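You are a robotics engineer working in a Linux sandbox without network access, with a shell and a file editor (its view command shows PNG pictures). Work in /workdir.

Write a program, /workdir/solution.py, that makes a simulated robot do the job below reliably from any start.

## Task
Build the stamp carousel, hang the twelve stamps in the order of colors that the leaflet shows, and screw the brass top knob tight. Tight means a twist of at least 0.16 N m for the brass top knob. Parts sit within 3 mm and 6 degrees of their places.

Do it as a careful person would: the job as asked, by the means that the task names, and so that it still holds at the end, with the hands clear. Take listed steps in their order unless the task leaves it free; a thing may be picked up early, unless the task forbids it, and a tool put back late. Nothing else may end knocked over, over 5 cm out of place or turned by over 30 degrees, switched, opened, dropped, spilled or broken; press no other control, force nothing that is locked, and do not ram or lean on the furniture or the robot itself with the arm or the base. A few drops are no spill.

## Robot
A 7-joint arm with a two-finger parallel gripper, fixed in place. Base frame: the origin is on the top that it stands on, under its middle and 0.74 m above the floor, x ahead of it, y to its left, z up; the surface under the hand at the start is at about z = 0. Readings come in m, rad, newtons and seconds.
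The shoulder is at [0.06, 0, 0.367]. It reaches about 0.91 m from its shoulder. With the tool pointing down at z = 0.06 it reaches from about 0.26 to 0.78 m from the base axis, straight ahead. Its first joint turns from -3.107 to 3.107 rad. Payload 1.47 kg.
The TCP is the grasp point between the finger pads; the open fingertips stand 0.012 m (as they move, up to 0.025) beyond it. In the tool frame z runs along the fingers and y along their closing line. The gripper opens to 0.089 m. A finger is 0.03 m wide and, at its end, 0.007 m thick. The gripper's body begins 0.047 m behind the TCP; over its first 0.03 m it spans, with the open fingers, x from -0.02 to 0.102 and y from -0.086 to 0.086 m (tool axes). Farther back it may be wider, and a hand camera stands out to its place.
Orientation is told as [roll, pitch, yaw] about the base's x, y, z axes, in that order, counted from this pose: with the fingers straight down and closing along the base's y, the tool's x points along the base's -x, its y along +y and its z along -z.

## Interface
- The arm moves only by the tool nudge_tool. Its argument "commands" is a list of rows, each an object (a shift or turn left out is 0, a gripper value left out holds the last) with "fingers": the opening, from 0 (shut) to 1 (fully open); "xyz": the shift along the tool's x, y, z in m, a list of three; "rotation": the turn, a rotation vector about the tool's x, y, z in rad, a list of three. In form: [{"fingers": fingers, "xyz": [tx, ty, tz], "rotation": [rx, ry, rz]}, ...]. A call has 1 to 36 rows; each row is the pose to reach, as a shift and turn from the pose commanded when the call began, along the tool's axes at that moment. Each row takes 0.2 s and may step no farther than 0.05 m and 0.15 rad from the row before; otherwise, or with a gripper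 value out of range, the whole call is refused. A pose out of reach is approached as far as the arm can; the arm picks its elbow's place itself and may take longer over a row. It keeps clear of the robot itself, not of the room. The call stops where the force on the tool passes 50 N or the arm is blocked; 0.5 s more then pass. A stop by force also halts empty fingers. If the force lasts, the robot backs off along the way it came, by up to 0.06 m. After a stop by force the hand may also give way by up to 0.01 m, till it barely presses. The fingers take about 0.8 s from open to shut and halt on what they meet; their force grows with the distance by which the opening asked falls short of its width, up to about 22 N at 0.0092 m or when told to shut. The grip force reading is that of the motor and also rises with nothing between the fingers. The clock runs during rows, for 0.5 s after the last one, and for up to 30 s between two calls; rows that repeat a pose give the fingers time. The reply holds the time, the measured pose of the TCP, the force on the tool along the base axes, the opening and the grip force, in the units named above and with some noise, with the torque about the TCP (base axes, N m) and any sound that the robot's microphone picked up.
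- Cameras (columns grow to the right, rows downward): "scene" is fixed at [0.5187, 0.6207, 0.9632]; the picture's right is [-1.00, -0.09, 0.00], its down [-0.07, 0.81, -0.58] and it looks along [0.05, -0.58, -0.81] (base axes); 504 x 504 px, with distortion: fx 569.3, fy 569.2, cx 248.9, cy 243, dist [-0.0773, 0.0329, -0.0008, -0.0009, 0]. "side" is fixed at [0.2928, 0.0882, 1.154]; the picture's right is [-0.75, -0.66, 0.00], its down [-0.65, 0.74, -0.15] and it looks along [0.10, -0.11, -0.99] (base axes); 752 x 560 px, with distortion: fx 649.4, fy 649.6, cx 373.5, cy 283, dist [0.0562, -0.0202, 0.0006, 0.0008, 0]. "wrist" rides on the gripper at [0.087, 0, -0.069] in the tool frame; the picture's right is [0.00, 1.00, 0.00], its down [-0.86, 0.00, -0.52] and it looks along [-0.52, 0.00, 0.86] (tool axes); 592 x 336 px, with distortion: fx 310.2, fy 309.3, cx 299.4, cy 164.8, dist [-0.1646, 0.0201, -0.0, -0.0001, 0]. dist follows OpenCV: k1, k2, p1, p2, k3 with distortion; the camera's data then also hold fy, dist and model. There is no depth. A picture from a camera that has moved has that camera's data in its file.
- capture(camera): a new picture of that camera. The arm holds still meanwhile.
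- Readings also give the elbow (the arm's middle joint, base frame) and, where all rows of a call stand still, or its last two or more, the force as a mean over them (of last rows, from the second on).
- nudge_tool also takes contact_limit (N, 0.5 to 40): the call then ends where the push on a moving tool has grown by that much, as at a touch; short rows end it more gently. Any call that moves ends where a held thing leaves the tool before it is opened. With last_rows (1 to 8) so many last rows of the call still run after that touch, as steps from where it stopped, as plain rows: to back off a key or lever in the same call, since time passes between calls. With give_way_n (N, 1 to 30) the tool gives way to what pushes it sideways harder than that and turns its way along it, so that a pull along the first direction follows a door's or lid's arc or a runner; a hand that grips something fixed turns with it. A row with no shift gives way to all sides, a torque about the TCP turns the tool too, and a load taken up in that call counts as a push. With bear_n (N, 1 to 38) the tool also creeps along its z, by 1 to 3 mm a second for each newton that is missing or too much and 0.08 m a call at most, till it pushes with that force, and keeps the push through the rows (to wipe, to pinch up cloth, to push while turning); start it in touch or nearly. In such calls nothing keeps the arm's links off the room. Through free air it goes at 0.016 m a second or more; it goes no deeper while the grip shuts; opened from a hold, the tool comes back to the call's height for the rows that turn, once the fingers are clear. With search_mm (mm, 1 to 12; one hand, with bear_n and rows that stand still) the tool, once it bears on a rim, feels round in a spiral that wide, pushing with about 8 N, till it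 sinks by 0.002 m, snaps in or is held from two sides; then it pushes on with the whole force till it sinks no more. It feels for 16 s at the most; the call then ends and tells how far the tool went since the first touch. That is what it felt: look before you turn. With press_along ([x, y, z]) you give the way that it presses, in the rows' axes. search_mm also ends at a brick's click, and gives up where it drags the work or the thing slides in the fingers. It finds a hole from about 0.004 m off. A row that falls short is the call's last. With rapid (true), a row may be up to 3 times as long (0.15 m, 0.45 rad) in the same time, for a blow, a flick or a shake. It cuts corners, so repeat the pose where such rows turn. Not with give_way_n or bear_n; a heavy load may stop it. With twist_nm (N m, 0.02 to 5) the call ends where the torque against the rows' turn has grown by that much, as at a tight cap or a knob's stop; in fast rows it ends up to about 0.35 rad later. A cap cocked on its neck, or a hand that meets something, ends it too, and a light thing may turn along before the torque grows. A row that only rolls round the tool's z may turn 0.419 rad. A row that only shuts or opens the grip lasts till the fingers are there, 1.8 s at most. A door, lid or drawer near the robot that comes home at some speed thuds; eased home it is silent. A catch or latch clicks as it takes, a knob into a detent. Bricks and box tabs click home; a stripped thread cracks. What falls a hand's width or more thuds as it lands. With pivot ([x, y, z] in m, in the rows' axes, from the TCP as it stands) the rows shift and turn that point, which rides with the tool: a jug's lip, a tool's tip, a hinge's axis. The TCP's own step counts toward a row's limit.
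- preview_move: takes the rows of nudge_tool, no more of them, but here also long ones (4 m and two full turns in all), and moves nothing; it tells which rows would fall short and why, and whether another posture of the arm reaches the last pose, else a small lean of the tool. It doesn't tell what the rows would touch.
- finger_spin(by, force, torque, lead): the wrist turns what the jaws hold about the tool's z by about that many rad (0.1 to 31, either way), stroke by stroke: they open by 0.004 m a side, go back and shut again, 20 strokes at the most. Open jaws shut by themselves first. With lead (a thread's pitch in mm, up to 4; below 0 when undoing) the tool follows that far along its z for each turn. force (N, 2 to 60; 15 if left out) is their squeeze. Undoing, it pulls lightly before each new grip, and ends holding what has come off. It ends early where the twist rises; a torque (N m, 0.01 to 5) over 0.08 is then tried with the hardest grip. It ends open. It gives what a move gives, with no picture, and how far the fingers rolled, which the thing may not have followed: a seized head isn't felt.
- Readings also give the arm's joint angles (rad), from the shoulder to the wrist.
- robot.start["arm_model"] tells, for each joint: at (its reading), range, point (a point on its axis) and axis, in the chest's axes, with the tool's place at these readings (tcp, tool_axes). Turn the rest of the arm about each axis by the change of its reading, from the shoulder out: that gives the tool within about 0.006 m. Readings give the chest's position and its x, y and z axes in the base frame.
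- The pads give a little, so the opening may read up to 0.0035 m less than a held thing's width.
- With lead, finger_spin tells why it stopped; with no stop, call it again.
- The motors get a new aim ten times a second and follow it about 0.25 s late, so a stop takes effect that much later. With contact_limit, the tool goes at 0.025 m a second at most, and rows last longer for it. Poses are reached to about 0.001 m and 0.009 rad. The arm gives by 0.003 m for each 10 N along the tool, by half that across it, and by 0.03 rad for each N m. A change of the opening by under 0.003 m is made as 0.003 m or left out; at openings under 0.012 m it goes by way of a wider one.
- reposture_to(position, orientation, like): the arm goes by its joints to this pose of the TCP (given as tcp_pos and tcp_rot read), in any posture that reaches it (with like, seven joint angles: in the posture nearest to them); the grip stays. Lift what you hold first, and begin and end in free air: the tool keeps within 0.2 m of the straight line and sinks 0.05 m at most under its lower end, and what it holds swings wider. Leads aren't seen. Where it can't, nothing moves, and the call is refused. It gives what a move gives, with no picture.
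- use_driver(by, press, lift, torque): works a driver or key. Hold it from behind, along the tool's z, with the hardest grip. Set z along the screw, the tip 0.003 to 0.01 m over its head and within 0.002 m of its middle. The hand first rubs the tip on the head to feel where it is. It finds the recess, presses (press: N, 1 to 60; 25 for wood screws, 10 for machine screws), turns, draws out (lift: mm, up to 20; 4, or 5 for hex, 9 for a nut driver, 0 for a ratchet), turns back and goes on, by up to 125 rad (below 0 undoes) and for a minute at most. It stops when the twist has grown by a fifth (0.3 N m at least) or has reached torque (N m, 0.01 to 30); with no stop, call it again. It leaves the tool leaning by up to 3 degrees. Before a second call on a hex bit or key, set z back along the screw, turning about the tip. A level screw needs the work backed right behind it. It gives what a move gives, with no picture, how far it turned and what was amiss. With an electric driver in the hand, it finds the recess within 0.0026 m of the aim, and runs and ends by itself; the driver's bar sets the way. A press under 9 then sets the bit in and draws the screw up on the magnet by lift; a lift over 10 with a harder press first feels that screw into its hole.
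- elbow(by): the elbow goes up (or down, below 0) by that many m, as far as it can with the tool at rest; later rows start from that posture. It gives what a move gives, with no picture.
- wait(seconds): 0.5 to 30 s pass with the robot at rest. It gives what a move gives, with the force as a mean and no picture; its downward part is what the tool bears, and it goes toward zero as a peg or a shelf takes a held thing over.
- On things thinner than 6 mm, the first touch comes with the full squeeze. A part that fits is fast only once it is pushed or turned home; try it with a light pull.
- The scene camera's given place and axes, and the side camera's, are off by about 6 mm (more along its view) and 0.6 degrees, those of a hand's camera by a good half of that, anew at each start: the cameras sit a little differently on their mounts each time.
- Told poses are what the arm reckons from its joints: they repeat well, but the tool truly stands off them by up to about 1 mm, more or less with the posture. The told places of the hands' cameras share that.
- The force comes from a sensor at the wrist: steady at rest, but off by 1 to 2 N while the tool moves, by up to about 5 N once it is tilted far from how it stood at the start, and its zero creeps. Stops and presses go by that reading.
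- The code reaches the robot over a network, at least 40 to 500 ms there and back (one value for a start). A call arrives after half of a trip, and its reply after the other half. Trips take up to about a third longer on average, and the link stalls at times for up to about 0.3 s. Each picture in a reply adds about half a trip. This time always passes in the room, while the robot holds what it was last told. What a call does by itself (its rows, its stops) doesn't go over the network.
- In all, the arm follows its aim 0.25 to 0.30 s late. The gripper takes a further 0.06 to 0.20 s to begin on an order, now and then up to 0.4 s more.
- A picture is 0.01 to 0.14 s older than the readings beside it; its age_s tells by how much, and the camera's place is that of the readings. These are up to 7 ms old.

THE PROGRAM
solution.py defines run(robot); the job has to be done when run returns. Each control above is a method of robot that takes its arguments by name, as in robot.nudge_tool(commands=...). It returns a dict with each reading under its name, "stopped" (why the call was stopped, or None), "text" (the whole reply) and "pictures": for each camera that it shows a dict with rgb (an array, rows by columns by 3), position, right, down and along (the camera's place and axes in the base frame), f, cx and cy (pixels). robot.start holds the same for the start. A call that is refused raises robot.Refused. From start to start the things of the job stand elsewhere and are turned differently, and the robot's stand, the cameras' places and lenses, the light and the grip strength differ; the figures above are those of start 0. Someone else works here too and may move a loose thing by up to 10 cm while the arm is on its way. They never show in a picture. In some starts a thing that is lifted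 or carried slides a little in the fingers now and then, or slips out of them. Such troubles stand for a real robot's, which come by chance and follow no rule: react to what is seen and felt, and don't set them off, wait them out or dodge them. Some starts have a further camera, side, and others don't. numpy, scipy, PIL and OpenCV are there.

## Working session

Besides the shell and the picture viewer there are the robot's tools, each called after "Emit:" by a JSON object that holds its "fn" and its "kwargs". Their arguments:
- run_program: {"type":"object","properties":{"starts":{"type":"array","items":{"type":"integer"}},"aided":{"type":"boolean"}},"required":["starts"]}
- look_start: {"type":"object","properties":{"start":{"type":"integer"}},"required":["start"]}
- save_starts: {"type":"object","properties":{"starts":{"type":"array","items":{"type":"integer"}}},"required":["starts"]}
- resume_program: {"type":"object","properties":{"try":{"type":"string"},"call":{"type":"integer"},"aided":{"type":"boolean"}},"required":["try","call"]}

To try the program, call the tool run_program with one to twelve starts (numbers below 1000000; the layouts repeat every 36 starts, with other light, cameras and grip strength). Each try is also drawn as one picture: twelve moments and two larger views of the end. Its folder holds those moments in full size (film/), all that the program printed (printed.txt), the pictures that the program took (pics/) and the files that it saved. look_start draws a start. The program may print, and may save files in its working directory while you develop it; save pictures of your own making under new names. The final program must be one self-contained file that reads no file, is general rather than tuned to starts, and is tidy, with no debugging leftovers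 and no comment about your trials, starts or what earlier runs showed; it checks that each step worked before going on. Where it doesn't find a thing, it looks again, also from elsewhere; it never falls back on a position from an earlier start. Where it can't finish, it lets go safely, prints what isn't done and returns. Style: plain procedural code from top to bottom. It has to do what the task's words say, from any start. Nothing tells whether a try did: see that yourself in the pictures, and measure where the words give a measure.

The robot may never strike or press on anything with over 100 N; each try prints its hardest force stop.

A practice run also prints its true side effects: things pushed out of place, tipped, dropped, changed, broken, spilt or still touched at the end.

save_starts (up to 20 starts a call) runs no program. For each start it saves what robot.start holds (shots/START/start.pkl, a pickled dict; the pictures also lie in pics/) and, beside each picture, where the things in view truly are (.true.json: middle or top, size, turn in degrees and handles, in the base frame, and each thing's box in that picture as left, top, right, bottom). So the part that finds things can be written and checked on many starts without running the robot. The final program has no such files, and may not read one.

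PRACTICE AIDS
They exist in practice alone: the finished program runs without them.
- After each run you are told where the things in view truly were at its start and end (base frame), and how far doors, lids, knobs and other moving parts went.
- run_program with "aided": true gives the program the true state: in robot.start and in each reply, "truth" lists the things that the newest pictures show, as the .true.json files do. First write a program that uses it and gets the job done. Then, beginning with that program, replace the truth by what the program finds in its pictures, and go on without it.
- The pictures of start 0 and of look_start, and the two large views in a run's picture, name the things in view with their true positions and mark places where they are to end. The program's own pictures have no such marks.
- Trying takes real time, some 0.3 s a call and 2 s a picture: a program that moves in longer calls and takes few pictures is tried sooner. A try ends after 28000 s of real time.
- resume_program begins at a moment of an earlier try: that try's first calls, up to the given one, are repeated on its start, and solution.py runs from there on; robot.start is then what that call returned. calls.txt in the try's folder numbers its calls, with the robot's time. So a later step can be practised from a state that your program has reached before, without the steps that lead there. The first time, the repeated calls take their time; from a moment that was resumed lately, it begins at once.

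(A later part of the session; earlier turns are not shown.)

```bash
cd /workdir && cat src/a_head.py src/b_shapes.py
```

```text
import cv2
import numpy as np
from scipy.optimize import linear_sum_assignment
from scipy.spatial.transform import Rotation

# ---------------------------------------------------------------- the parts

# Round parts as stacks of convex slices; a slice is a list of (radius, height) rings in mm.
SLICES = {
    'stand': [[(69.8, 0), (70, 7), (5, 22)], [(4, 23), (4, 227), (2.9, 229)]],
    'long sleeve': [[(10, 0), (10, 49.6)], [(10, 49.6)], [(5.7, 49.6)]],
    'short sleeve': [[(10, 0), (10, 25.6)], [(10, 25.6)], [(5.7, 25.6)]],
    'large rack': [[(13.9, 3.3), (13.9, 19.8)], [(13.9, 19.8)], [(4.1, 19.8)]],
    'small rack': [[(13.9, 3.3), (13.9, 19.8)], [(13.9, 19.8)], [(4.1, 19.8)]],
    'dish': [[(35.7, 12.5)], [(31.3, 2.5)], [(9, 3.5), (9, 27)], [(9, 27)], [(4.1, 27)]],
    'knob': [[(13.8, 0), (14, 18), (8.8, 21.4), (1, 23.4)], [(14, 18)], [(13.8, 0)], [(4.6, 0)]],
    'stamp': [[(14, 0), (15.2, 3.3), (15.1, 11.8)], [(4.7, 13.5), (4.7, 35)],
              [(10.6, 35.6), (11.7, 40.5), (11.7, 48), (9.7, 53), (6, 55.3)]],
}
SLICES.update(foot=SLICES['stamp'][:1], head=SLICES['stamp'][2:])
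# Racks: number of slots, radius of the disc, of a slot's bottom and of a hung stamp.
RACKS = {'large rack': (8, 0.0802, 0.0569, 0.0621), 'small rack': (4, 0.0582, 0.0349, 0.0401)}
DISC, HALF_SLOT, MOUTH = 0.003, 0.0057, 0.0087
HEAD_UNDERSIDE, ROD_TOP, TRAY_FLOOR = 0.0356, 0.229, 0.004
UP = np.array([0.0, 0.0, 1.0])


def turn(vector):
    return Rotation.from_rotvec(vector).as_matrix()


def heading(angle):
    return np.array([np.cos(angle), np.sin(angle), 0.0])


def wrap(angle, period=2 * np.pi):
    return (angle + period / 2) % period - period / 2


def make_thing(kind, position, yaw=0.0):
    return {'kind': kind, 'p': np.array(position, float), 'R': turn(UP * yaw)}


def yaw_of(thing):
    return np.arctan2(thing['R'][1, 0], thing['R'][0, 0])


def ring_points(rings):
    angles = np.linspace(0, 2 * np.pi, 48, endpoint=False)
    return np.vstack([np.c_[r * np.cos(angles), r * np.sin(angles), np.full(48, z)] for r, z in rings]) / 1000


def disc_outline(kind):
    """Counter-clockwise corners of a rack's slotted disc."""
    slots, radius, bottom, _ = RACKS[kind]
    mouth = np.arcsin(MOUTH / radius)
    throat = radius - 0.005
    wall = [(throat, -HALF_SLOT, 0), (bottom, -HALF_SLOT, 0), (bottom, HALF_SLOT, 0), (throat, HALF_SLOT, 0)]
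    rim = [radius * heading(a) for a in np.linspace(mouth, 2 * np.pi / slots - mouth, 5)]
    sector = np.array(wall + rim)
    return np.vstack([sector @ turn(UP * 2 * np.pi * k / slots).T for k in range(slots)])


def box_corners(xs, ys, zs):
    return np.array([(x, y, z) for x in xs for y in ys for z in zs])


def surface_points(profiles):
    """Points all over a round part, about 8 mm apart."""
    points = []
    for profile in profiles:
        for lower, upper in zip(profile, profile[1:]):
            for r, z in np.linspace(lower, upper, int(np.linalg.norm(upper - lower) / 0.008) + 2):
                points += [r * heading(a) + z * UP
                           for a in np.linspace(0, 2 * np.pi, int(r / 0.0014) + 4, endpoint=False)]
    return np.array(points)


SHEET_LEAN = turn([1.053, 0, 0])
MESHES = {kind: [ring_points(rings) for rings in slices] for kind, slices in SLICES.items()}
MESHES['leaflet'] = [np.array([(x, y, 0) for x in (-0.211, 0.211) for y in (0, 0.304)]) @ SHEET_LEAN.T]
DISCS = {kind: disc_outline(kind) for kind in RACKS}
PROFILES = {kind: [np.array(rings) / 1000 for rings in slices] for kind, slices in SLICES.items()}
for rack_kind, rack_size in RACKS.items():
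    PROFILES[rack_kind].append(np.array([(rack_size[1], 0), (rack_size[1], DISC), (0.02, DISC)]))
PROFILES['dish'].append(np.array([(0.0325, 0), (0.038, 0.013)]))
SURFACES = {kind: surface_points(profiles) for kind, profiles in PROFILES.items()}
SURFACES['leaflet'] = box_corners(np.linspace(-0.211, 0.211, 30), np.linspace(0, 0.304, 22), [0]) @ SHEET_LEAN.T
HEIGHTS = {kind: max(mesh[:, 2].max() for mesh in meshes) for kind, meshes in MESHES.items()}
RADII = {kind: points[:, 0].max() for kind, points in SURFACES.items()}


def pitch_of(kind):
    return 2 * np.pi / RACKS[kind][0]


def middle_of(thing):
    return thing['p'] + HEIGHTS[thing['kind']] / 2 * thing['R'][:, 2]


def is_upright(thing):
    return thing['R'][2, 2] > 0.93


def end_for_end(thing):
    return dict(thing, p=thing['p'] + HEIGHTS[thing['kind']] * thing['R'][:, 2], R=thing['R'] * (1, -1, -1))


def gap_across(first, second):
    """The level distance between the middles of two things."""
    return np.linalg.norm((middle_of(first) - middle_of(second))[:2])


def runs_into(thing, other):
    """Whether the core of a thing lies partly inside another thing."""
    own = (thing['p'] + (SURFACES[thing['kind']] * (0.5, 0.5, 1)) @ thing['R'].T - other['p']) @ other['R']
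    radii, heights = np.hypot(own[:, 0], own[:, 1]), own[:, 2]
    return any((radii < np.interp(heights + 0.002, profile[:, 1], profile[:, 0], 0, 0) - 0.002).any()
               for profile in PROFILES[other['kind']])
```

```bash
cd /workdir && cat src/c_vision.py
```

```text
# ---------------------------------------------------------------- pictures

def nearest_rotation(matrix):
    u, _, v = np.linalg.svd(np.array(matrix, float))
    return u @ v


def told_camera(picture):
    """The place of a picture's camera and its axes (right, down, along) as columns."""
    axes = nearest_rotation([picture['right'], picture['down'], picture['along']]).T
    return np.array(picture['position'], float), axes


def finger_hulls(opening):
    """Convex blocks, in the tool frame, that cover what the hand camera sees of the fingers."""
    tip = fingertip(opening)
    blocks = []
    for side in (-1, 1):
        inner = opening / 2
        pad = np.vstack([box_corners((-0.015, 0.015), side * np.array([inner, inner + 0.007]), [tip]),
                         box_corners((-0.015, 0.015), side * np.array([inner, inner + 0.014]),
                                     [tip - 0.010, tip - 0.045])])
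        knuckle = box_corners((-0.015, 0.016), side * np.array([inner + 0.002, inner + 0.028]),
                              [tip - 0.037, tip - 0.06])
        blocks += [pad, knuckle]
    return blocks


def fingertip(opening):
    """How far the fingertips stand beyond the TCP."""
    return 0.025 - 0.013 * (opening / 0.089) ** 3


def develop(picture, focal, size):
    """Turns a picture into an undistorted view with the given focal length and size."""
    lens = np.array([[picture['f'], 0, picture['cx']], [0, picture.get('fy', picture['f']), picture['cy']], [0, 0, 1]])
    centre = np.array(size) / 2
    ideal = np.array([[focal, 0, centre[0]], [0, focal, centre[1]], [0, 0, 1]])
    map_x, map_y = cv2.initUndistortRectifyMap(lens, np.array(picture.get('dist', np.zeros(5)), float), None, ideal,
                                               size, cv2.CV_32FC1)
    rgb = np.asarray(picture['rgb'], np.float32)
    rows, columns = rgb.shape[:2]
    image = np.clip(cv2.remap(rgb, map_x, map_y, cv2.INTER_CUBIC, borderMode=cv2.BORDER_REPLICATE), 0, 255)
    inside = (map_x > 3) & (map_x < columns - 4) & (map_y > 3) & (map_y < rows - 4)
    tone = cv2.GaussianBlur(np.sqrt(image / np.percentile(rgb, 75) + 0.03), (0, 0), 0.7).astype(np.float32)
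    return {'rgb': image.round().astype(np.uint8), 'tone': tone, 'free': inside, 'focal': focal, 'centre': centre}


def fixed_view(picture):
    place, axes = told_camera(picture)
    view = develop(picture, picture['f'], np.shape(picture['rgb'])[1::-1])
    return dict(view, tool_p=np.zeros(3), tool_R=np.eye(3), mount={'p': place, 'R': axes})


def hand_view(picture, told, mount, opening):
    """A view from the hand camera, with the fingers masked; told is the mount that the picture's data assume."""
    place, axes = told_camera(picture)
    tool_R = axes @ told['R'].T
    view = dict(develop(picture, 310.0, (760, 420)), tool_p=place - tool_R @ told['p'], tool_R=tool_R, mount=mount)
    fingers = np.zeros(view['free'].shape, np.uint8)
    for block in finger_hulls(opening):
        cv2.fillConvexPoly(fingers, cv2.convexHull(project(in_hand(view), block).astype(np.int32)), 1)
    view['free'] &= cv2.dilate(fingers, np.ones((2 * mount['slack'] + 1,) * 2, np.uint8)) == 0
    return view


def in_hand(view):
    """The same view with the tool frame as its world."""
    return dict(view, tool_p=np.zeros(3), tool_R=np.eye(3))


def camera_of(view):
    return view['tool_p'] + view['tool_R'] @ view['mount']['p'], view['tool_R'] @ view['mount']['R']


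def project(view, points):
    place, axes = camera_of(view)
    local = (points - place) @ axes
    return view['centre'] + view['focal'] * local[..., :2] / np.maximum(local[..., 2:], 1e-3)


def sample(image, pixels, outside=0):
    """Bilinear samples at an array of pixels (rows by columns by 2)."""
    return cv2.remap(image, pixels.astype(np.float32), None, cv2.INTER_LINEAR, borderValue=(outside,) * 3)


def is_free(view, pixels):
    rows, columns = view['free'].shape
    u, v = np.round(pixels[..., 0]).astype(int), np.round(pixels[..., 1]).astype(int)
    within = (u >= 0) & (u < columns) & (v >= 0) & (v < rows)
    return within & view['free'][np.clip(v, 0, rows - 1), np.clip(u, 0, columns - 1)]


# ---------------------------------------------------------------- outlines

def hull_indices(pixels):
    return cv2.convexHull(pixels.astype(np.float32), returnPoints=False).ravel()


def covered(pixels, hull, margin):
    """Which pixels lie in a convex polygon or within the margin of it."""
    if len(hull) < 3:
        return np.zeros(len(pixels), bool)
    side = np.roll(hull, -1, 0) - hull
    outward = np.c_[side[:, 1], -side[:, 0]] / (np.linalg.norm(side, axis=1)[:, None] + 1e-9)
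    return (pixels @ outward.T - (hull * outward).sum(1)).max(1) < margin


def along_polygon(view, corners, spacing):
    """Evenly spread points on a closed polygon, with the side that each lies on and its normal in the picture."""
    pixels = project(view, corners)
    side = np.roll(pixels, -1, 0) - pixels
    length = np.linalg.norm(side, axis=1) + 1e-9
    ends = np.cumsum(length)
    count = int(np.clip(ends[-1] / spacing, 10, 400 / spacing))
    marks = (np.arange(count) + 0.5) * ends[-1] / count
    index = np.searchsorted(ends, marks)
    share = 1 - (ends[index] - marks) / length[index]
    points = corners[index] + share[:, None] * (np.roll(corners, -1, 0) - corners)[index]
    return points, index, np.c_[side[index, 1], -side[index, 0]] / length[index, None]


def hidden(view, points, thing):
    """Which points a thing hides in a view."""
    place, axes = camera_of(view)
    meshes = MESHES['stand'][1:] if thing['kind'] == 'stand' else list(MESHES[thing['kind']])
    if thing['kind'] in RACKS:
        meshes.append(np.vstack([DISCS[thing['kind']], DISCS[thing['kind']] + DISC * UP]))
    pixels, behind = project(view, points), np.zeros(len(points), bool)
    for mesh in meshes:
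        corners = thing['p'] + mesh @ thing['R'].T
        nearest = ((corners - place) @ axes[:, 2]).min()
        hull = project(view, corners)
        if nearest > 0.01 and np.all(hull.max(0) > pixels.min(0)) and np.all(hull.min(0) < pixels.max(0)):
            behind |= (covered(pixels, hull[hull_indices(hull)], 2.0) & ((points - place) @ axes[:, 2] > nearest)
                       & (points[:, 2] < corners[:, 2].max()))
    return behind


def own_outline(view, thing, spacing):
    """Points of a thing that make edges in a view, and the edges' normals in the picture."""
    place, axes = camera_of(view)
    eye = (place - thing['p']) @ thing['R']
    meshes = MESHES[thing['kind']]
    pieces, hulls = [], []
    for mesh in meshes:
        corners = thing['p'] + mesh @ thing['R'].T
        pixels = project(view, corners)
        order = hull_indices(pixels)
        hulls.append(pixels[order])
        faces_away = np.ptp(mesh[:, 2]) == 0 and (eye[2] - mesh[0, 2]) * (1 if mesh[0, 2] > 0 else -1) < 0.008
        if len(order) < 3 or faces_away or ((corners - place) @ axes[:, 2]).min() < 0.02:
            pieces.append((np.zeros((0, 3)), np.zeros((0, 2))))
        else:
            pieces.append(along_polygon(view, corners[order], spacing)[::2])
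    gaps = [abs(eye[2] - mesh[:, 2].mean()) for mesh in meshes]
    if thing['kind'] in RACKS:
        disc = DISCS[thing['kind']] + DISC * UP
        points, index, normals = along_polygon(view, thing['p'] + disc @ thing['R'].T, spacing / 2)
        wall = np.cross(np.roll(disc, -1, 0) - disc, UP)
        facing = (wall * (eye - disc)).sum(1) / np.linalg.norm(wall, axis=1) / abs(eye[2])
        clean = facing[index] < 0.12
        pieces.append((points[clean], normals[clean]))
        gaps.append(np.inf)
    kept = []
    for k, (points, normals) in enumerate(pieces):
        pixels = project(view, points)
        keep = np.ones(len(points), bool)
        for j, hull in enumerate(hulls):
            if gaps[j] < gaps[k] and np.ptp(meshes[j][:, 2]) > 0:
                keep &= ~covered(pixels, hull, 1.5)
        kept.append((points[keep], normals[keep]))
    return np.vstack([k[0] for k in kept]), np.vstack([k[1] for k in kept])


def together(thing, riders):
    """A copy of a thing that is sought as one body with other things."""
    return dict(thing, riders=[dict(rider, p=(rider['p'] - thing['p']) @ thing['R'], R=thing['R'].T @ rider['R'])
                               for rider in riders])


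def outline(view, thing, others=(), spacing=2.0):
    """The outline of a thing and its riders, as far as they and the other things don't hide it."""
    group = [thing] + [dict(rider, p=thing['p'] + thing['R'] @ rider['p'], R=thing['R'] @ rider['R'])
                       for rider in thing.get('riders', ())]
    pieces = [own_outline(view, member, spacing) for member in group]
    points, normals = np.vstack([piece[0] for piece in pieces]), np.vstack([piece[1] for piece in pieces])
    owners = np.concatenate([np.full(len(piece[0]), k) for k, piece in enumerate(pieces)])
    for k, other in enumerate(group + [other for other in others if other is not thing]):
        if (owners != k).any() and np.linalg.norm((other['p'] - thing['p'])[:2]) < 0.3:
            keep = (owners == k) | ~hidden(view, points, other)
            points, normals, owners = points[keep], normals[keep], owners[keep]
    return points, normals


# ---------------------------------------------------------------- fitting outlines to edges

def edge_offsets(view, pixels, normals, reach):
    """For each pixel, how far along its normal the best edge lies, and how clear that edge is (0 to 1)."""
    steps = np.arange(-reach - 1, reach + 1.01, 0.5)
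    tangents = np.c_[-normals[:, 1], normals[:, 0]]
    lines = pixels[:, None] + steps[None, :, None] * normals[:, None]
    profile = sum(sample(view['tone'], lines + shift * tangents[:, None]) for shift in (-1, 0, 1)) / 3
    across = (sample(view['tone'], lines + tangents[:, None])
              - sample(view['tone'], lines - tangents[:, None]))[:, 1:-1] / 2
    slope = np.linalg.norm(profile[:, 2:] - profile[:, :-2], axis=2)
    left, middle, right = slope[:, :-2], slope[:, 1:-1], slope[:, 2:]
    aligned = middle > 1.5 * np.linalg.norm(across, axis=2)[:, 1:-1]
    clearness = middle ** 2 / (middle ** 2 + 0.025 ** 2) * ((middle >= left) & (middle > right) & aligned)
    best = np.argmax(clearness * middle ** 0.25 * np.exp(-0.5 * (steps[2:-2] / reach) ** 2), 1)
    pick = np.arange(len(pixels)), best
    bend = np.minimum(left[pick] - 2 * middle[pick] + right[pick], -1e-6)
    return steps[2:-2][best] + np.clip(0.25 * (left[pick] - right[pick]) / bend, -0.5, 0.5), clearness[pick]


def edge_pairs(view, thing, others, reach):
    """Pairs a thing's outline with the edges near it: points in the thing's own frame, and where they are seen."""
    points, normals = outline(view, thing, others)
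    pixels = project(view, points)
    seen = is_free(view, pixels)
    points, normals, pixels = points[seen], normals[seen], pixels[seen]
    offsets, clearness = edge_offsets(view, pixels, normals, reach) if len(points) else (np.zeros(0), np.zeros(0))
    return {'view': view, 'own': (points - thing['p']) @ thing['R'], 'normals': normals, 'clearness': clearness,
            'offsets': offsets, 'seen': pixels + offsets[:, None] * normals}


def adjust(things, pairs, leeway, moved, tolerance):
    """One least-squares step on the things' poses and the camera's mount, in units of their leeway."""
    normal, right = np.eye(len(leeway)), -moved
    for k, thing in enumerate(things):
        columns = np.r_[6 * k:6 * k + 6, len(leeway) - 6:len(leeway)]
        for pair in pairs[k]:
            mount, normals = pair['view']['mount'], pair['normals']
            arms = pair['own'] @ thing['R'].T
            offsets = ((pair['seen'] - project(pair['view'], thing['p'] + arms)) * normals).sum(1)
            place, axes = camera_of(pair['view'])
            local = (thing['p'] + arms - place) @ axes
            in_depth = -(normals * local[:, :2]).sum(1) / local[:, 2]
            slope = pair['view']['focal'] * np.c_[normals, in_depth] / local[:, 2:]
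            world = slope @ axes.T
            slopes = np.c_[world, np.cross(arms, world), -slope, -np.cross(local, slope)] * leeway[columns]
            weighted = slopes.T * pair['clearness'] / (1 + (offsets / tolerance) ** 2)
            normal[np.ix_(columns, columns)] += weighted @ slopes
            right[columns] += weighted @ offsets
    step = np.linalg.solve(normal, right)
    changes = (step * leeway).reshape(-1, 6)
    for thing, change in zip(things, changes):
        thing['p'] = thing['p'] + change[:3]
        thing['R'] = turn(change[3:]) @ thing['R']
    if changes[-1].any():
        mount['p'] = mount['p'] + mount['R'] @ changes[-1, :3]
        mount['R'] = mount['R'] @ turn(changes[-1, 3:])
    return moved + step


def fit(views, things, freedom, others=(), mount_freedom=np.zeros(6), reaches=(4, 3, 2, 2, 1.5, 1.5)):
    """Moves things, and the camera on its mount if asked, till their outlines lie on the edges in the views.

    freedom gives the leeway of a thing along and about x, y and z. Each thing gets 'shown', the share of
    its outline that is in view, and 'match', the share of that which lies on edges."""
    leeway = np.r_[np.tile(freedom, len(things)), mount_freedom]
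    moved = np.zeros(len(leeway))
    for reach in reaches:
        pairs = [[edge_pairs(view, thing, others, reach) for view in views] for thing in things]
        for _ in range(2):
            moved = adjust(things, pairs, leeway, moved, 0.4 * reach)
    for thing, found in zip(things, pairs):
        hits = np.concatenate([pair['clearness'] * (np.abs(pair['offsets']) < 1.1) for pair in found])
        thing['match'] = hits.sum() / max(len(hits), 25)
        thing['shown'] = len(hits) / max(sum(len(own_outline(view, thing, 2.0)[0]) for view in views), 1)


# ---------------------------------------------------------------- searching for things

def edge_field(view, blur):
    """The edge direction at each pixel as a doubled angle, longer for clearer edges; stored as 128 + 100 times it."""
    if ('field', blur) not in view:
        tone = cv2.GaussianBlur(view['tone'], (0, 0), 0.6 * blur)
        gx, gy = cv2.Sobel(tone, -1, 1, 0, scale=blur / 8), cv2.Sobel(tone, -1, 0, 1, scale=blur / 8)
        xx, xy, yy = (gx * gx).sum(2), (gx * gy).sum(2), (gy * gy).sum(2)
        power = xx + yy
        floor = 0.02 ** 2 + 0.3 * cv2.dilate(power, np.ones((2 * int(blur) + 3,) * 2, np.uint8))
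        field = np.dstack([1.3 * (xx - yy) / (power + floor), 2.6 * xy / (power + floor), np.ones_like(xx)])
        view['field', blur] = np.clip(100 * field * view['free'][..., None] + 128.5, 0, 255).astype(np.uint8)
    return view['field', blur]


def scan(views, thing, shifts, step, others):
    """How well a thing's outline lies on edges when it is moved by each of the shifts."""
    total, weight = np.zeros(len(shifts)), np.zeros(len(shifts))
    for view in views:
        place, axes = camera_of(view)
        ends = thing['p'] + np.outer([0, HEIGHTS[thing['kind']]], thing['R'][:, 2])
        depth = np.mean((ends - place) @ axes[:, 2])
        if depth < 0.03 or np.all(np.abs(project(view, ends) / view['centre'] - 1).max(1) > 1.3 + 12 * step / depth):
            continue
        blur = min(2 ** (np.round(2 * np.log2(max(0.6 * step * view['focal'] / depth, 1))) / 2), 8)
        points, normals = outline(view, thing, others, 6.0)
        if len(points) < 6:
            continue
        found = (sample(edge_field(view, blur), project(view, points + shifts[:, None]), 128) - np.float32(128)) / 100
        total += (found[..., 0] @ (normals[:, 0] ** 2 - normals[:, 1] ** 2)
                  + found[..., 1] @ (2 * normals[:, 0] * normals[:, 1])) / len(points)
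        weight += found[..., 2].mean(1)
    return total / (weight + 0.25)


def square(half, step):
    line = np.arange(-round(half / step), round(half / step) + 1) * step
    return np.array([(x, y, 0.0) for x in line for y in line])


def candidates(views, thing, span, step, count, turns=(0.0,), known=(), others=(), berth=1.0):
    """The most likely poses of a thing within a span of where it is, best first.

    Places on known things are left out, but only those within the berth of their middles."""
    tile = min(span, 12 * step)
    shifts = square(tile, step)
    found = []
    for middle in square(np.ceil((span - tile) / (2 * tile) - 0.01) * 2 * tile, 2 * tile):
        if np.linalg.norm(middle) > span + tile:
            continue
        places = middle_of(thing) + middle + shifts
        taken = sum(np.linalg.norm((places - middle_of(other))[:, :2], axis=1) < min(RADII[other['kind']], berth)
                    for other in known)
        for angle in turns:
            R = turn(UP * angle) @ thing['R']
            trial = dict(thing, R=R, p=middle_of(thing) + middle - HEIGHTS[thing['kind']] / 2 * R[:, 2])
            scores = scan(views, trial, shifts, step, others) - taken
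            for _ in range(min(count, 4)):
                best = np.argmax(scores)
                found.append(dict(trial, p=trial['p'] + shifts[best], score=scores[best]))
                scores[np.linalg.norm(shifts - shifts[best], axis=1) < 0.02] = -1
    chosen = []
    for trial in sorted(found, key=lambda f: -f['score']):
        if len(chosen) < count and all(np.linalg.norm(middle_of(trial) - middle_of(c)) > 0.015 for c in chosen):
            chosen.append(trial)
    return chosen


FLAT = np.array([0.02, 0.02, 0, 0, 0, 0])
FLAT_TURNING = np.array([0.02, 0.02, 0, 0, 0, 0.2])
FALLEN = np.array([0.02, 0.02, 0.0003, 0.01, 0.01, 0.2])
ANYHOW = np.array([0.01, 0.01, 0.01, 0.1, 0.1, 0.2])


def freedom_of(thing):
    if not is_upright(thing):
        return FALLEN
    return FLAT_TURNING if thing['kind'] in RACKS else FLAT


def settle(views, thing, others=(), span=0.004):
    """A copy of a thing, fitted to the views near where it is believed to be."""
    others = [other for other in others if other is not thing]
    turns = (0.0,) if is_upright(thing) else np.linspace(-0.3, 0.3, 7)
    if thing['kind'] in RACKS:
        turns = np.arange(-0.5, 0.5, 0.05 / pitch_of(thing['kind'])) * pitch_of(thing['kind'])
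    step = 0.001 if span < 0.013 and len(turns) == 1 else 0.002
    trials = [dict(thing)] + candidates(views, thing, span, step, 1, turns, others=others)
    fit(views, trials, freedom_of(thing), others)
    return max(trials, key=lambda trial: trial['match'])


MOUNT_LEEWAY = np.array([0.003, 0.003, 0.005, 0.006, 0.006, 0.006])


def calibrate(views, things):
    """Finds where the hand camera truly sits, as that place from which all views agree on the things."""
    pairs = []
    for thing in things:
        others = [other for other in things if other is not thing]
        copies = [settle([view], thing, others, 0.012) for view in views]
        pairs.append([edge_pairs(view, copy, others, 1.5) for view, copy in zip(views, copies) if copy['match'] > 0.5])
    leeway = np.r_[np.tile(FLAT, len(things)), MOUNT_LEEWAY]
    moved = np.zeros(len(leeway))
    for tolerance in (8, 6, 4, 2, 1, 1):
        moved = adjust(things, pairs, leeway, moved, tolerance)
    fit(views, things, FLAT, things, MOUNT_LEEWAY, (2, 1.5, 1.5))
```

```bash
cd /workdir && cat src/d_finding.py src/e_motion.py
```

```text
LEAST_MATCH = dict({kind: 0.55 for kind in SLICES}, stamp=0.45, head=0.45)
# A round part on its side: how far its axis is turned from the vertical, and the height of its foot's middle.
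ON_ITS_SIDE = {'stamp': (1.67, 0.0156), 'long sleeve': (np.pi / 2, 0.01),
               'short sleeve': (np.pi / 2, 0.01), 'knob': (np.pi / 2, 0.014)}
WIDE_REACHES = (8, 6, 5, 4, 3, 2, 2, 1.5, 1.5)


def is_seen(thing):
    return thing['match'] > LEAST_MATCH[thing['kind']]


def turns_of(thing):
    if abs(thing['R'][2, 2]) < 0.99:
        return np.arange(0, 2 * np.pi, np.pi / 12)
    return np.arange(0, pitch_of(thing['kind']), 0.13) if thing['kind'] in RACKS else (0.0,)


def grid_step(kind):
    return 0.006 if RADII[kind] > 0.05 else 0.004


def discover(views, kind, centre, span, count, known):
    """Up to so many parts of a kind that stand on the trays within a span of the centre, apart from known things."""
    guess = make_thing(kind, [centre[0], centre[1], TRAY_FLOOR])
    found = candidates(views, guess, span, grid_step(kind), count + 4, turns_of(guess), known)
    for thing in found:
        fit(views, [thing], freedom_of(thing), known)
    accepted = []
    for thing in sorted(filter(is_seen, found), key=lambda t: -t['match'] - t['score']):
        if all(gap_across(thing, other) > 0.8 * (RADII[kind] + RADII[other['kind']])
               for other in accepted + list(known)):
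            accepted.append(thing)
    return accepted[:count]


def ways_to_rest(kind, place):
    """A part as it may have come to rest at a place: upright, on its side or, if it is flat, leaning on something."""
    ways = [make_thing(kind, place)]
    if kind in ON_ITS_SIDE:
        tilt, height = ON_ITS_SIDE[kind]
        R = turn([0, tilt, 0])
        ways.append({'kind': kind, 'p': place + height * UP - HEIGHTS[kind] / 2 * R[0, 2] * heading(0), 'R': R})
    else:
        rises = {tilt: RADII[kind] * np.sin(tilt) for tilt in (0.3, 0.6, 0.9, 1.15)}
        ways += [{'kind': kind, 'p': place + rise * UP, 'R': turn([0, tilt, 0])}
                 for tilt, rise in rises.items() if rise < 0.036]
    if kind == 'knob':
        ways.append({'kind': kind, 'p': place + HEIGHTS[kind] * UP, 'R': turn([0, np.pi, 0])})
    return ways


def spot_strays(view, kind, centre, known):
    """The places where one view seems to show a stray part of a kind, in any way to rest, clearest first."""
    found = []
    for guess in ways_to_rest(kind, np.array([centre[0], centre[1], TRAY_FLOOR])):
        found += candidates([view], guess, 0.2, grid_step(kind), 8, turns_of(guess), known, berth=0.012)
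    for thing in found:
        leeway = np.maximum(freedom_of(thing), (0, 0, 0.001, 0.03, 0.03, 0)) if kind in ON_ITS_SIDE else ANYHOW
        fit([view], [thing], leeway, known, reaches=(4, 3, 2, 2, 1.5, 1.5) if kind in ON_ITS_SIDE else WIDE_REACHES)
    return sorted((thing for thing in found if thing['match'] > 0.44 and thing['shown'] > 0.4),
                  key=lambda t: -t['match'])


def pin_down(views, guess, known):
    """The stray part that two near views show by a guess, however high and slanted it rests; None if they show none."""
    kind, level, askew = guess['kind'], [], []
    for floor in (0.0, TRAY_FLOOR, 0.012, 0.024):
        for way in ways_to_rest(kind, middle_of(guess) * (1, 1, 0) + floor * UP):
            found = candidates(views, way, 0.036, grid_step(kind) * 0.75, 2, turns_of(way), known, berth=0.012)
            found += [end_for_end(thing) for thing in found if kind == 'knob']
            level += [dict(thing, doubt=0.0) for thing in found if floor <= TRAY_FLOOR]
            askew += [dict(thing, doubt=0.05) for thing in found if floor > 0]
    for thing in level + askew:
        fit(views, [thing], ANYHOW if thing['doubt'] else freedom_of(thing), known, reaches=WIDE_REACHES)
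    found = [thing for thing in level + askew if is_seen(thing) and thing['shown'] > 0.4
             and not any(runs_into(thing, other) for other in known)
             and (thing['p'][2] + SURFACES[kind] @ thing['R'][2]).min() > -0.004]
    return max(found, key=lambda thing: thing['match'] * thing['shown'] ** 0.5 - thing['doubt'], default=None)


# ---------------------------------------------------------------- colours

def head_colour(views, stamp, others=()):
    """The logarithm of a stamp head's colour; None if no view shows it clear of the other things."""
    colours = []
    for view in views:
        points = stamp['p'] + 0.046 * stamp['R'][:, 2] + square(0.005, 0.001) @ camera_of(view)[1].T
        pixels = project(view, points)
        if is_free(view, pixels).all() and not any(hidden(view, points, other).any() for other in others):
            colours.append(np.median(sample(view['rgb'], pixels[None])[0], 0))
    return np.log(np.median(colours, 0) + 12) if colours else None


def colour_gaps(first, second):
    """How unlike each of the first colours is to each of the second; brightness counts less than hue."""
    gaps = np.array(first)[:, None] - np.array(second)[None]
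    return np.linalg.norm(gaps - 0.65 * gaps.mean(2, keepdims=True), axis=2)


# ---------------------------------------------------------------- the leaflet

def on_sheet(leaflet, x, y):
    """Points of the leaflet's sheet, counted from the middle of its lower edge."""
    axes = leaflet['R'] @ SHEET_LEAN
    return leaflet['p'] + x[..., None] * axes[:, 0] + y[..., None] * axes[:, 1]


def drawn_panels(views, leaflet):
    """How much darker the middles of a sheet's twelve panels are than their sides."""
    x, y = np.meshgrid(np.linspace(-0.15, 0.15, 4), np.linspace(0.045, 0.215, 3))
    dx, dy = np.meshgrid(np.r_[-0.046, -0.042, np.linspace(-0.02, 0.02, 5), 0.042, 0.046], np.linspace(-0.02, 0.02, 5))
    points = on_sheet(leaflet, x.reshape(-1, 1) + dx.ravel(), y.reshape(-1, 1) + dy.ravel())
    middle = np.abs(dx.ravel()) < 0.03
    contrasts = []
    for view in views:
        pixels = project(view, points)
        tones = sample(view['tone'], pixels).min(2)[is_free(view, pixels).all(1)]
        if len(tones):
            contrasts += list(np.clip(np.percentile(tones[:, ~middle], 25, axis=1) - tones[:, middle].mean(1),
                                      -0.05, 0.1))
    return sum(contrasts) / (len(contrasts) + 6) / 0.1


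def find_leaflet(views, centre):
    """The leaflet, standing anywhere about the centre with its face to the robot's side; None if it isn't seen."""
    guess = make_thing('leaflet', centre, np.arctan2(centre[1], centre[0]) - np.pi / 2)
    found = candidates(views, guess, 0.5, 0.016, 30, np.arange(-2.0, 2.0, 0.07))
    for leaflet in found:
        fit(views, [leaflet], FLAT_TURNING, reaches=(12, 8, 6, 4, 3, 2))
        leaflet['score'] = leaflet['match'] * drawn_panels(views, leaflet)
    best = max(found, key=lambda leaflet: leaflet['score'])
    return best if best['score'] > 0.12 else None


PLAN_PLACE, PLAN_RADIUS = (0.151, 0.047), 70


def plan_picture(view, leaflet):
    """The leaflet's round drawing from above, seen square-on at two pixels a millimetre; None if it isn't seen."""
    x, y = np.meshgrid(np.arange(-150, 151) / 2000, np.arange(150, -151, -1) / 2000)
    pixels = project(view, on_sheet(leaflet, PLAN_PLACE[0] + x, PLAN_PLACE[1] + y))
    sheet = sample(view['rgb'], pixels).astype(np.float32)
    distance = np.hypot(*np.mgrid[-80:81, -80:81]) / PLAN_RADIUS
    rings = np.array([(170, 120, 40), (25, 25, 25), (110, 110, 110), (210, 210, 210)], np.float32)
    pattern = cv2.GaussianBlur(rings[np.searchsorted([0.175, 0.46, 1.0], distance)], (0, 0), 2)
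    likeness = cv2.matchTemplate(sheet, pattern, cv2.TM_CCOEFF_NORMED)
    row, column = np.unravel_index(np.argmax(likeness), likeness.shape)
    window = np.s_[row:row + 161, column:column + 161]
    if likeness.max() < 0.6 or not is_free(view, pixels[window][distance < 0.9]).all():
        return None
    return sheet[window]


def plan_colours(picture):
    """The colours in the drawing, counter-clockwise: eight on the large rack, then four on the small one."""
    spots = [(k * np.pi / 4, 0.79) for k in range(8)] + [(k * np.pi / 2, 0.53) for k in range(4)]
    middles = np.array([80 + PLAN_RADIUS * radius * np.array([np.sin(angle), np.cos(angle)])
                        for angle, radius in spots])
    return np.log(np.median(sample(picture, middles[:, None] + square(3, 1)[:, :2]), 1) + 12)
# ---------------------------------------------------------------- moving the arm

TOOL_DOWN = np.diag([-1.0, 1.0, -1.0])
ARM_AXIS = np.array([0.06, 0.0, 0.0])
FULL_OPENING = 0.089
# For each part: its width in the fingers, their opening round it, the lowest height on it that they may reach,
# and the lean of the hand that suits its place.
GRIPS = {
    'long sleeve': (0.020, 0.038, 0.020, 0.63), 'short sleeve': (0.020, 0.038, 0.008, 0.1),
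    'large rack': (0.028, 0.046, 0.005, 0.68), 'small rack': (0.028, 0.046, 0.005, 0.58),
    'dish': (0.018, 0.034, 0.010, 0.0), 'knob': (0.028, 0.046, 0.004, 0.0), 'stamp': (0.0234, 0.040, 0.0385, 0.2),
}
state = {}


def posture(yaw, lean=0.0):
    """Tool axes with the hand camera looking towards the yaw; a lean swings the fingers that way."""
    return turn(UP * yaw) @ turn([0, -lean, 0]) @ TOOL_DOWN


def azimuth(point):
    return np.arctan2(point[1] - ARM_AXIS[1], point[0] - ARM_AXIS[0])


def radius_of(point):
    return np.linalg.norm((point - ARM_AXIS)[:2])


def note(reply):
    state['reply'] = reply
    state['p'] = np.array(reply['tcp_pos'], float)
    state['R'] = Rotation.from_euler('xyz', reply['tcp_rot']).as_matrix() @ TOOL_DOWN
    return reply


def to_arm(p, R):
    """A tool pose as azimuth, radius, height, roll against the arm's plane, and two tilts."""
    local = turn(-UP * azimuth(p)) @ R
    hinge = np.cross(-UP, local[:, 2])
    tilt = hinge * np.arccos(np.clip(-local[2, 2], -1, 1)) / (np.linalg.norm(hinge) + 1e-12)
    level = turn(-tilt) @ local
    roll = np.arctan2(-level[1, 0], -level[0, 0]) % (2 * np.pi) - 2 * np.pi
    return np.array([azimuth(p), radius_of(p), p[2], roll, tilt[0], tilt[1]])


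def from_arm(c):
    return (ARM_AXIS + c[1] * heading(c[0]) + c[2] * UP,
            turn(UP * c[0]) @ turn([c[4], c[5], 0]) @ posture(c[3]))


def here_in_arm():
    """The present pose in arm terms, with the roll counted on the side where the last joint is."""
    c = to_arm(state['p'], state['R'])
    by_joint = -np.pi - state['reply']['joint angles'][6]
    c[3] = by_joint + wrap(c[3] - by_joint)
    return c


def rows_for(poses, opening=None):
    rows = [{'xyz': [float(v) for v in state['R'].T @ (p - state['p'])],
             'rotation': [float(v) for v in Rotation.from_matrix(state['R'].T @ R).as_rotvec()]} for p, R in poses]
    if opening is not None:
        for row in rows:
            row['fingers'] = float(np.clip(opening / FULL_OPENING, 0, 1))
    return rows


def holding():
    return next((thing for thing in state['things'] if thing['where'] == 'hand'), None)


def in_world(held):
    """A held thing's pose is kept in the tool frame; this gives a copy of it in the base frame."""
    return dict(held, p=state['p'] + state['R'] @ held['p'], R=state['R'] @ held['R'])


def check_grip():
    held = holding()
    if held is not None and state['reply']['gripper_width'] < 0.6 * GRIPS[held['kind']][0]:
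        held.update(in_world(held), where='lost')
        raise RuntimeError(f"the {held['name']} slipped out of the fingers")


def follow(robot, poses, opening=None, **options):
    """Goes through poses that lie at most a row apart; tells whether it got to the last one."""
    for first in range(0, len(poses), 36):
        part = poses[first:first + 36]
        note(robot.nudge_tool(commands=rows_for(part, opening), **options))
        check_grip()
        if state['reply']['stopped'] or np.linalg.norm(state['p'] - part[-1][0]) > 0.004:
            return False
    return True


def spaced(curve, step, legs=1):
    """Poses along a curve (a function of 0 to 1), close enough for rows, with a gentle start and end."""
    marks = np.linspace(0, 1, 8 * legs + 1)
    probe = [curve(s) for s in marks]
    cost = [max(np.linalg.norm(b[0] - a[0]) / step, Rotation.from_matrix(a[1].T @ b[1]).magnitude() / 0.135, 1e-6)
            for a, b in zip(probe, probe[1:])]
    ends = np.r_[0, np.cumsum(cost)]
    count = int(np.ceil(ends[-1]))
    strides = np.r_[0.5, np.ones(count - 1), 0.5] if count > 2 else np.ones(count)
    return [curve(s) for s in np.interp(np.cumsum(strides) / strides.sum() * ends[-1], ends, marks)]


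def straight(start, end, step):
    spin = Rotation.from_matrix(end[1] @ start[1].T).as_rotvec()
    return spaced(lambda s: (start[0] + s * (end[0] - start[0]), turn(s * spin) @ start[1]), step)


def through(stations, step):
    """Poses along a path whose stations are given in arm terms."""
    marks = np.linspace(0, 1, len(stations))
    return spaced(lambda s: from_arm([np.interp(s, marks, column) for column in np.transpose(stations)]),
                  step, len(stations) - 1)


def line(robot, p, R=None, step=0.03, **options):
    """Moves the tool along a straight line."""
    goal = np.array(p, float), state['R'] if R is None else R
    return follow(robot, straight((state['p'], state['R']), goal, step), **options)


def set_fingers(robot, opening):
    return note(robot.nudge_tool(commands=[{'fingers': opening / FULL_OPENING}]))['gripper_width']


def start_up(robot):
    """Notes the first readings and where the hand camera is told to sit on the tool."""
    state.clear()
    note(robot.start)
    place, axes = told_camera(robot.start['pictures']['wrist'])
    state['told'] = {'p': state['R'].T @ (place - state['p']), 'R': state['R'].T @ axes}
    state['mount'] = dict(state['told'], slack=10)
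    state.update(things=[], homes=[], blocked=[], stand=None, leaflet=None, tight=False)


def look(robot):
    """Takes a picture with the hand camera."""
    picture = robot.capture(camera='wrist')['pictures']['wrist']
    return hand_view(picture, state['told'], state['mount'], state['reply']['gripper_width'])


def aimed(target, yaw, slant, distance):
    """The tool pose whose camera looks at a target towards the yaw, slanted from the vertical, from a distance."""
    R = posture(yaw, slant + 0.1 - np.arccos(state['told']['R'][2, 2]))
    place = target + distance * (np.cos(slant) * UP - np.sin(slant) * heading(yaw))
    return place - R @ state['told']['p'], R
```

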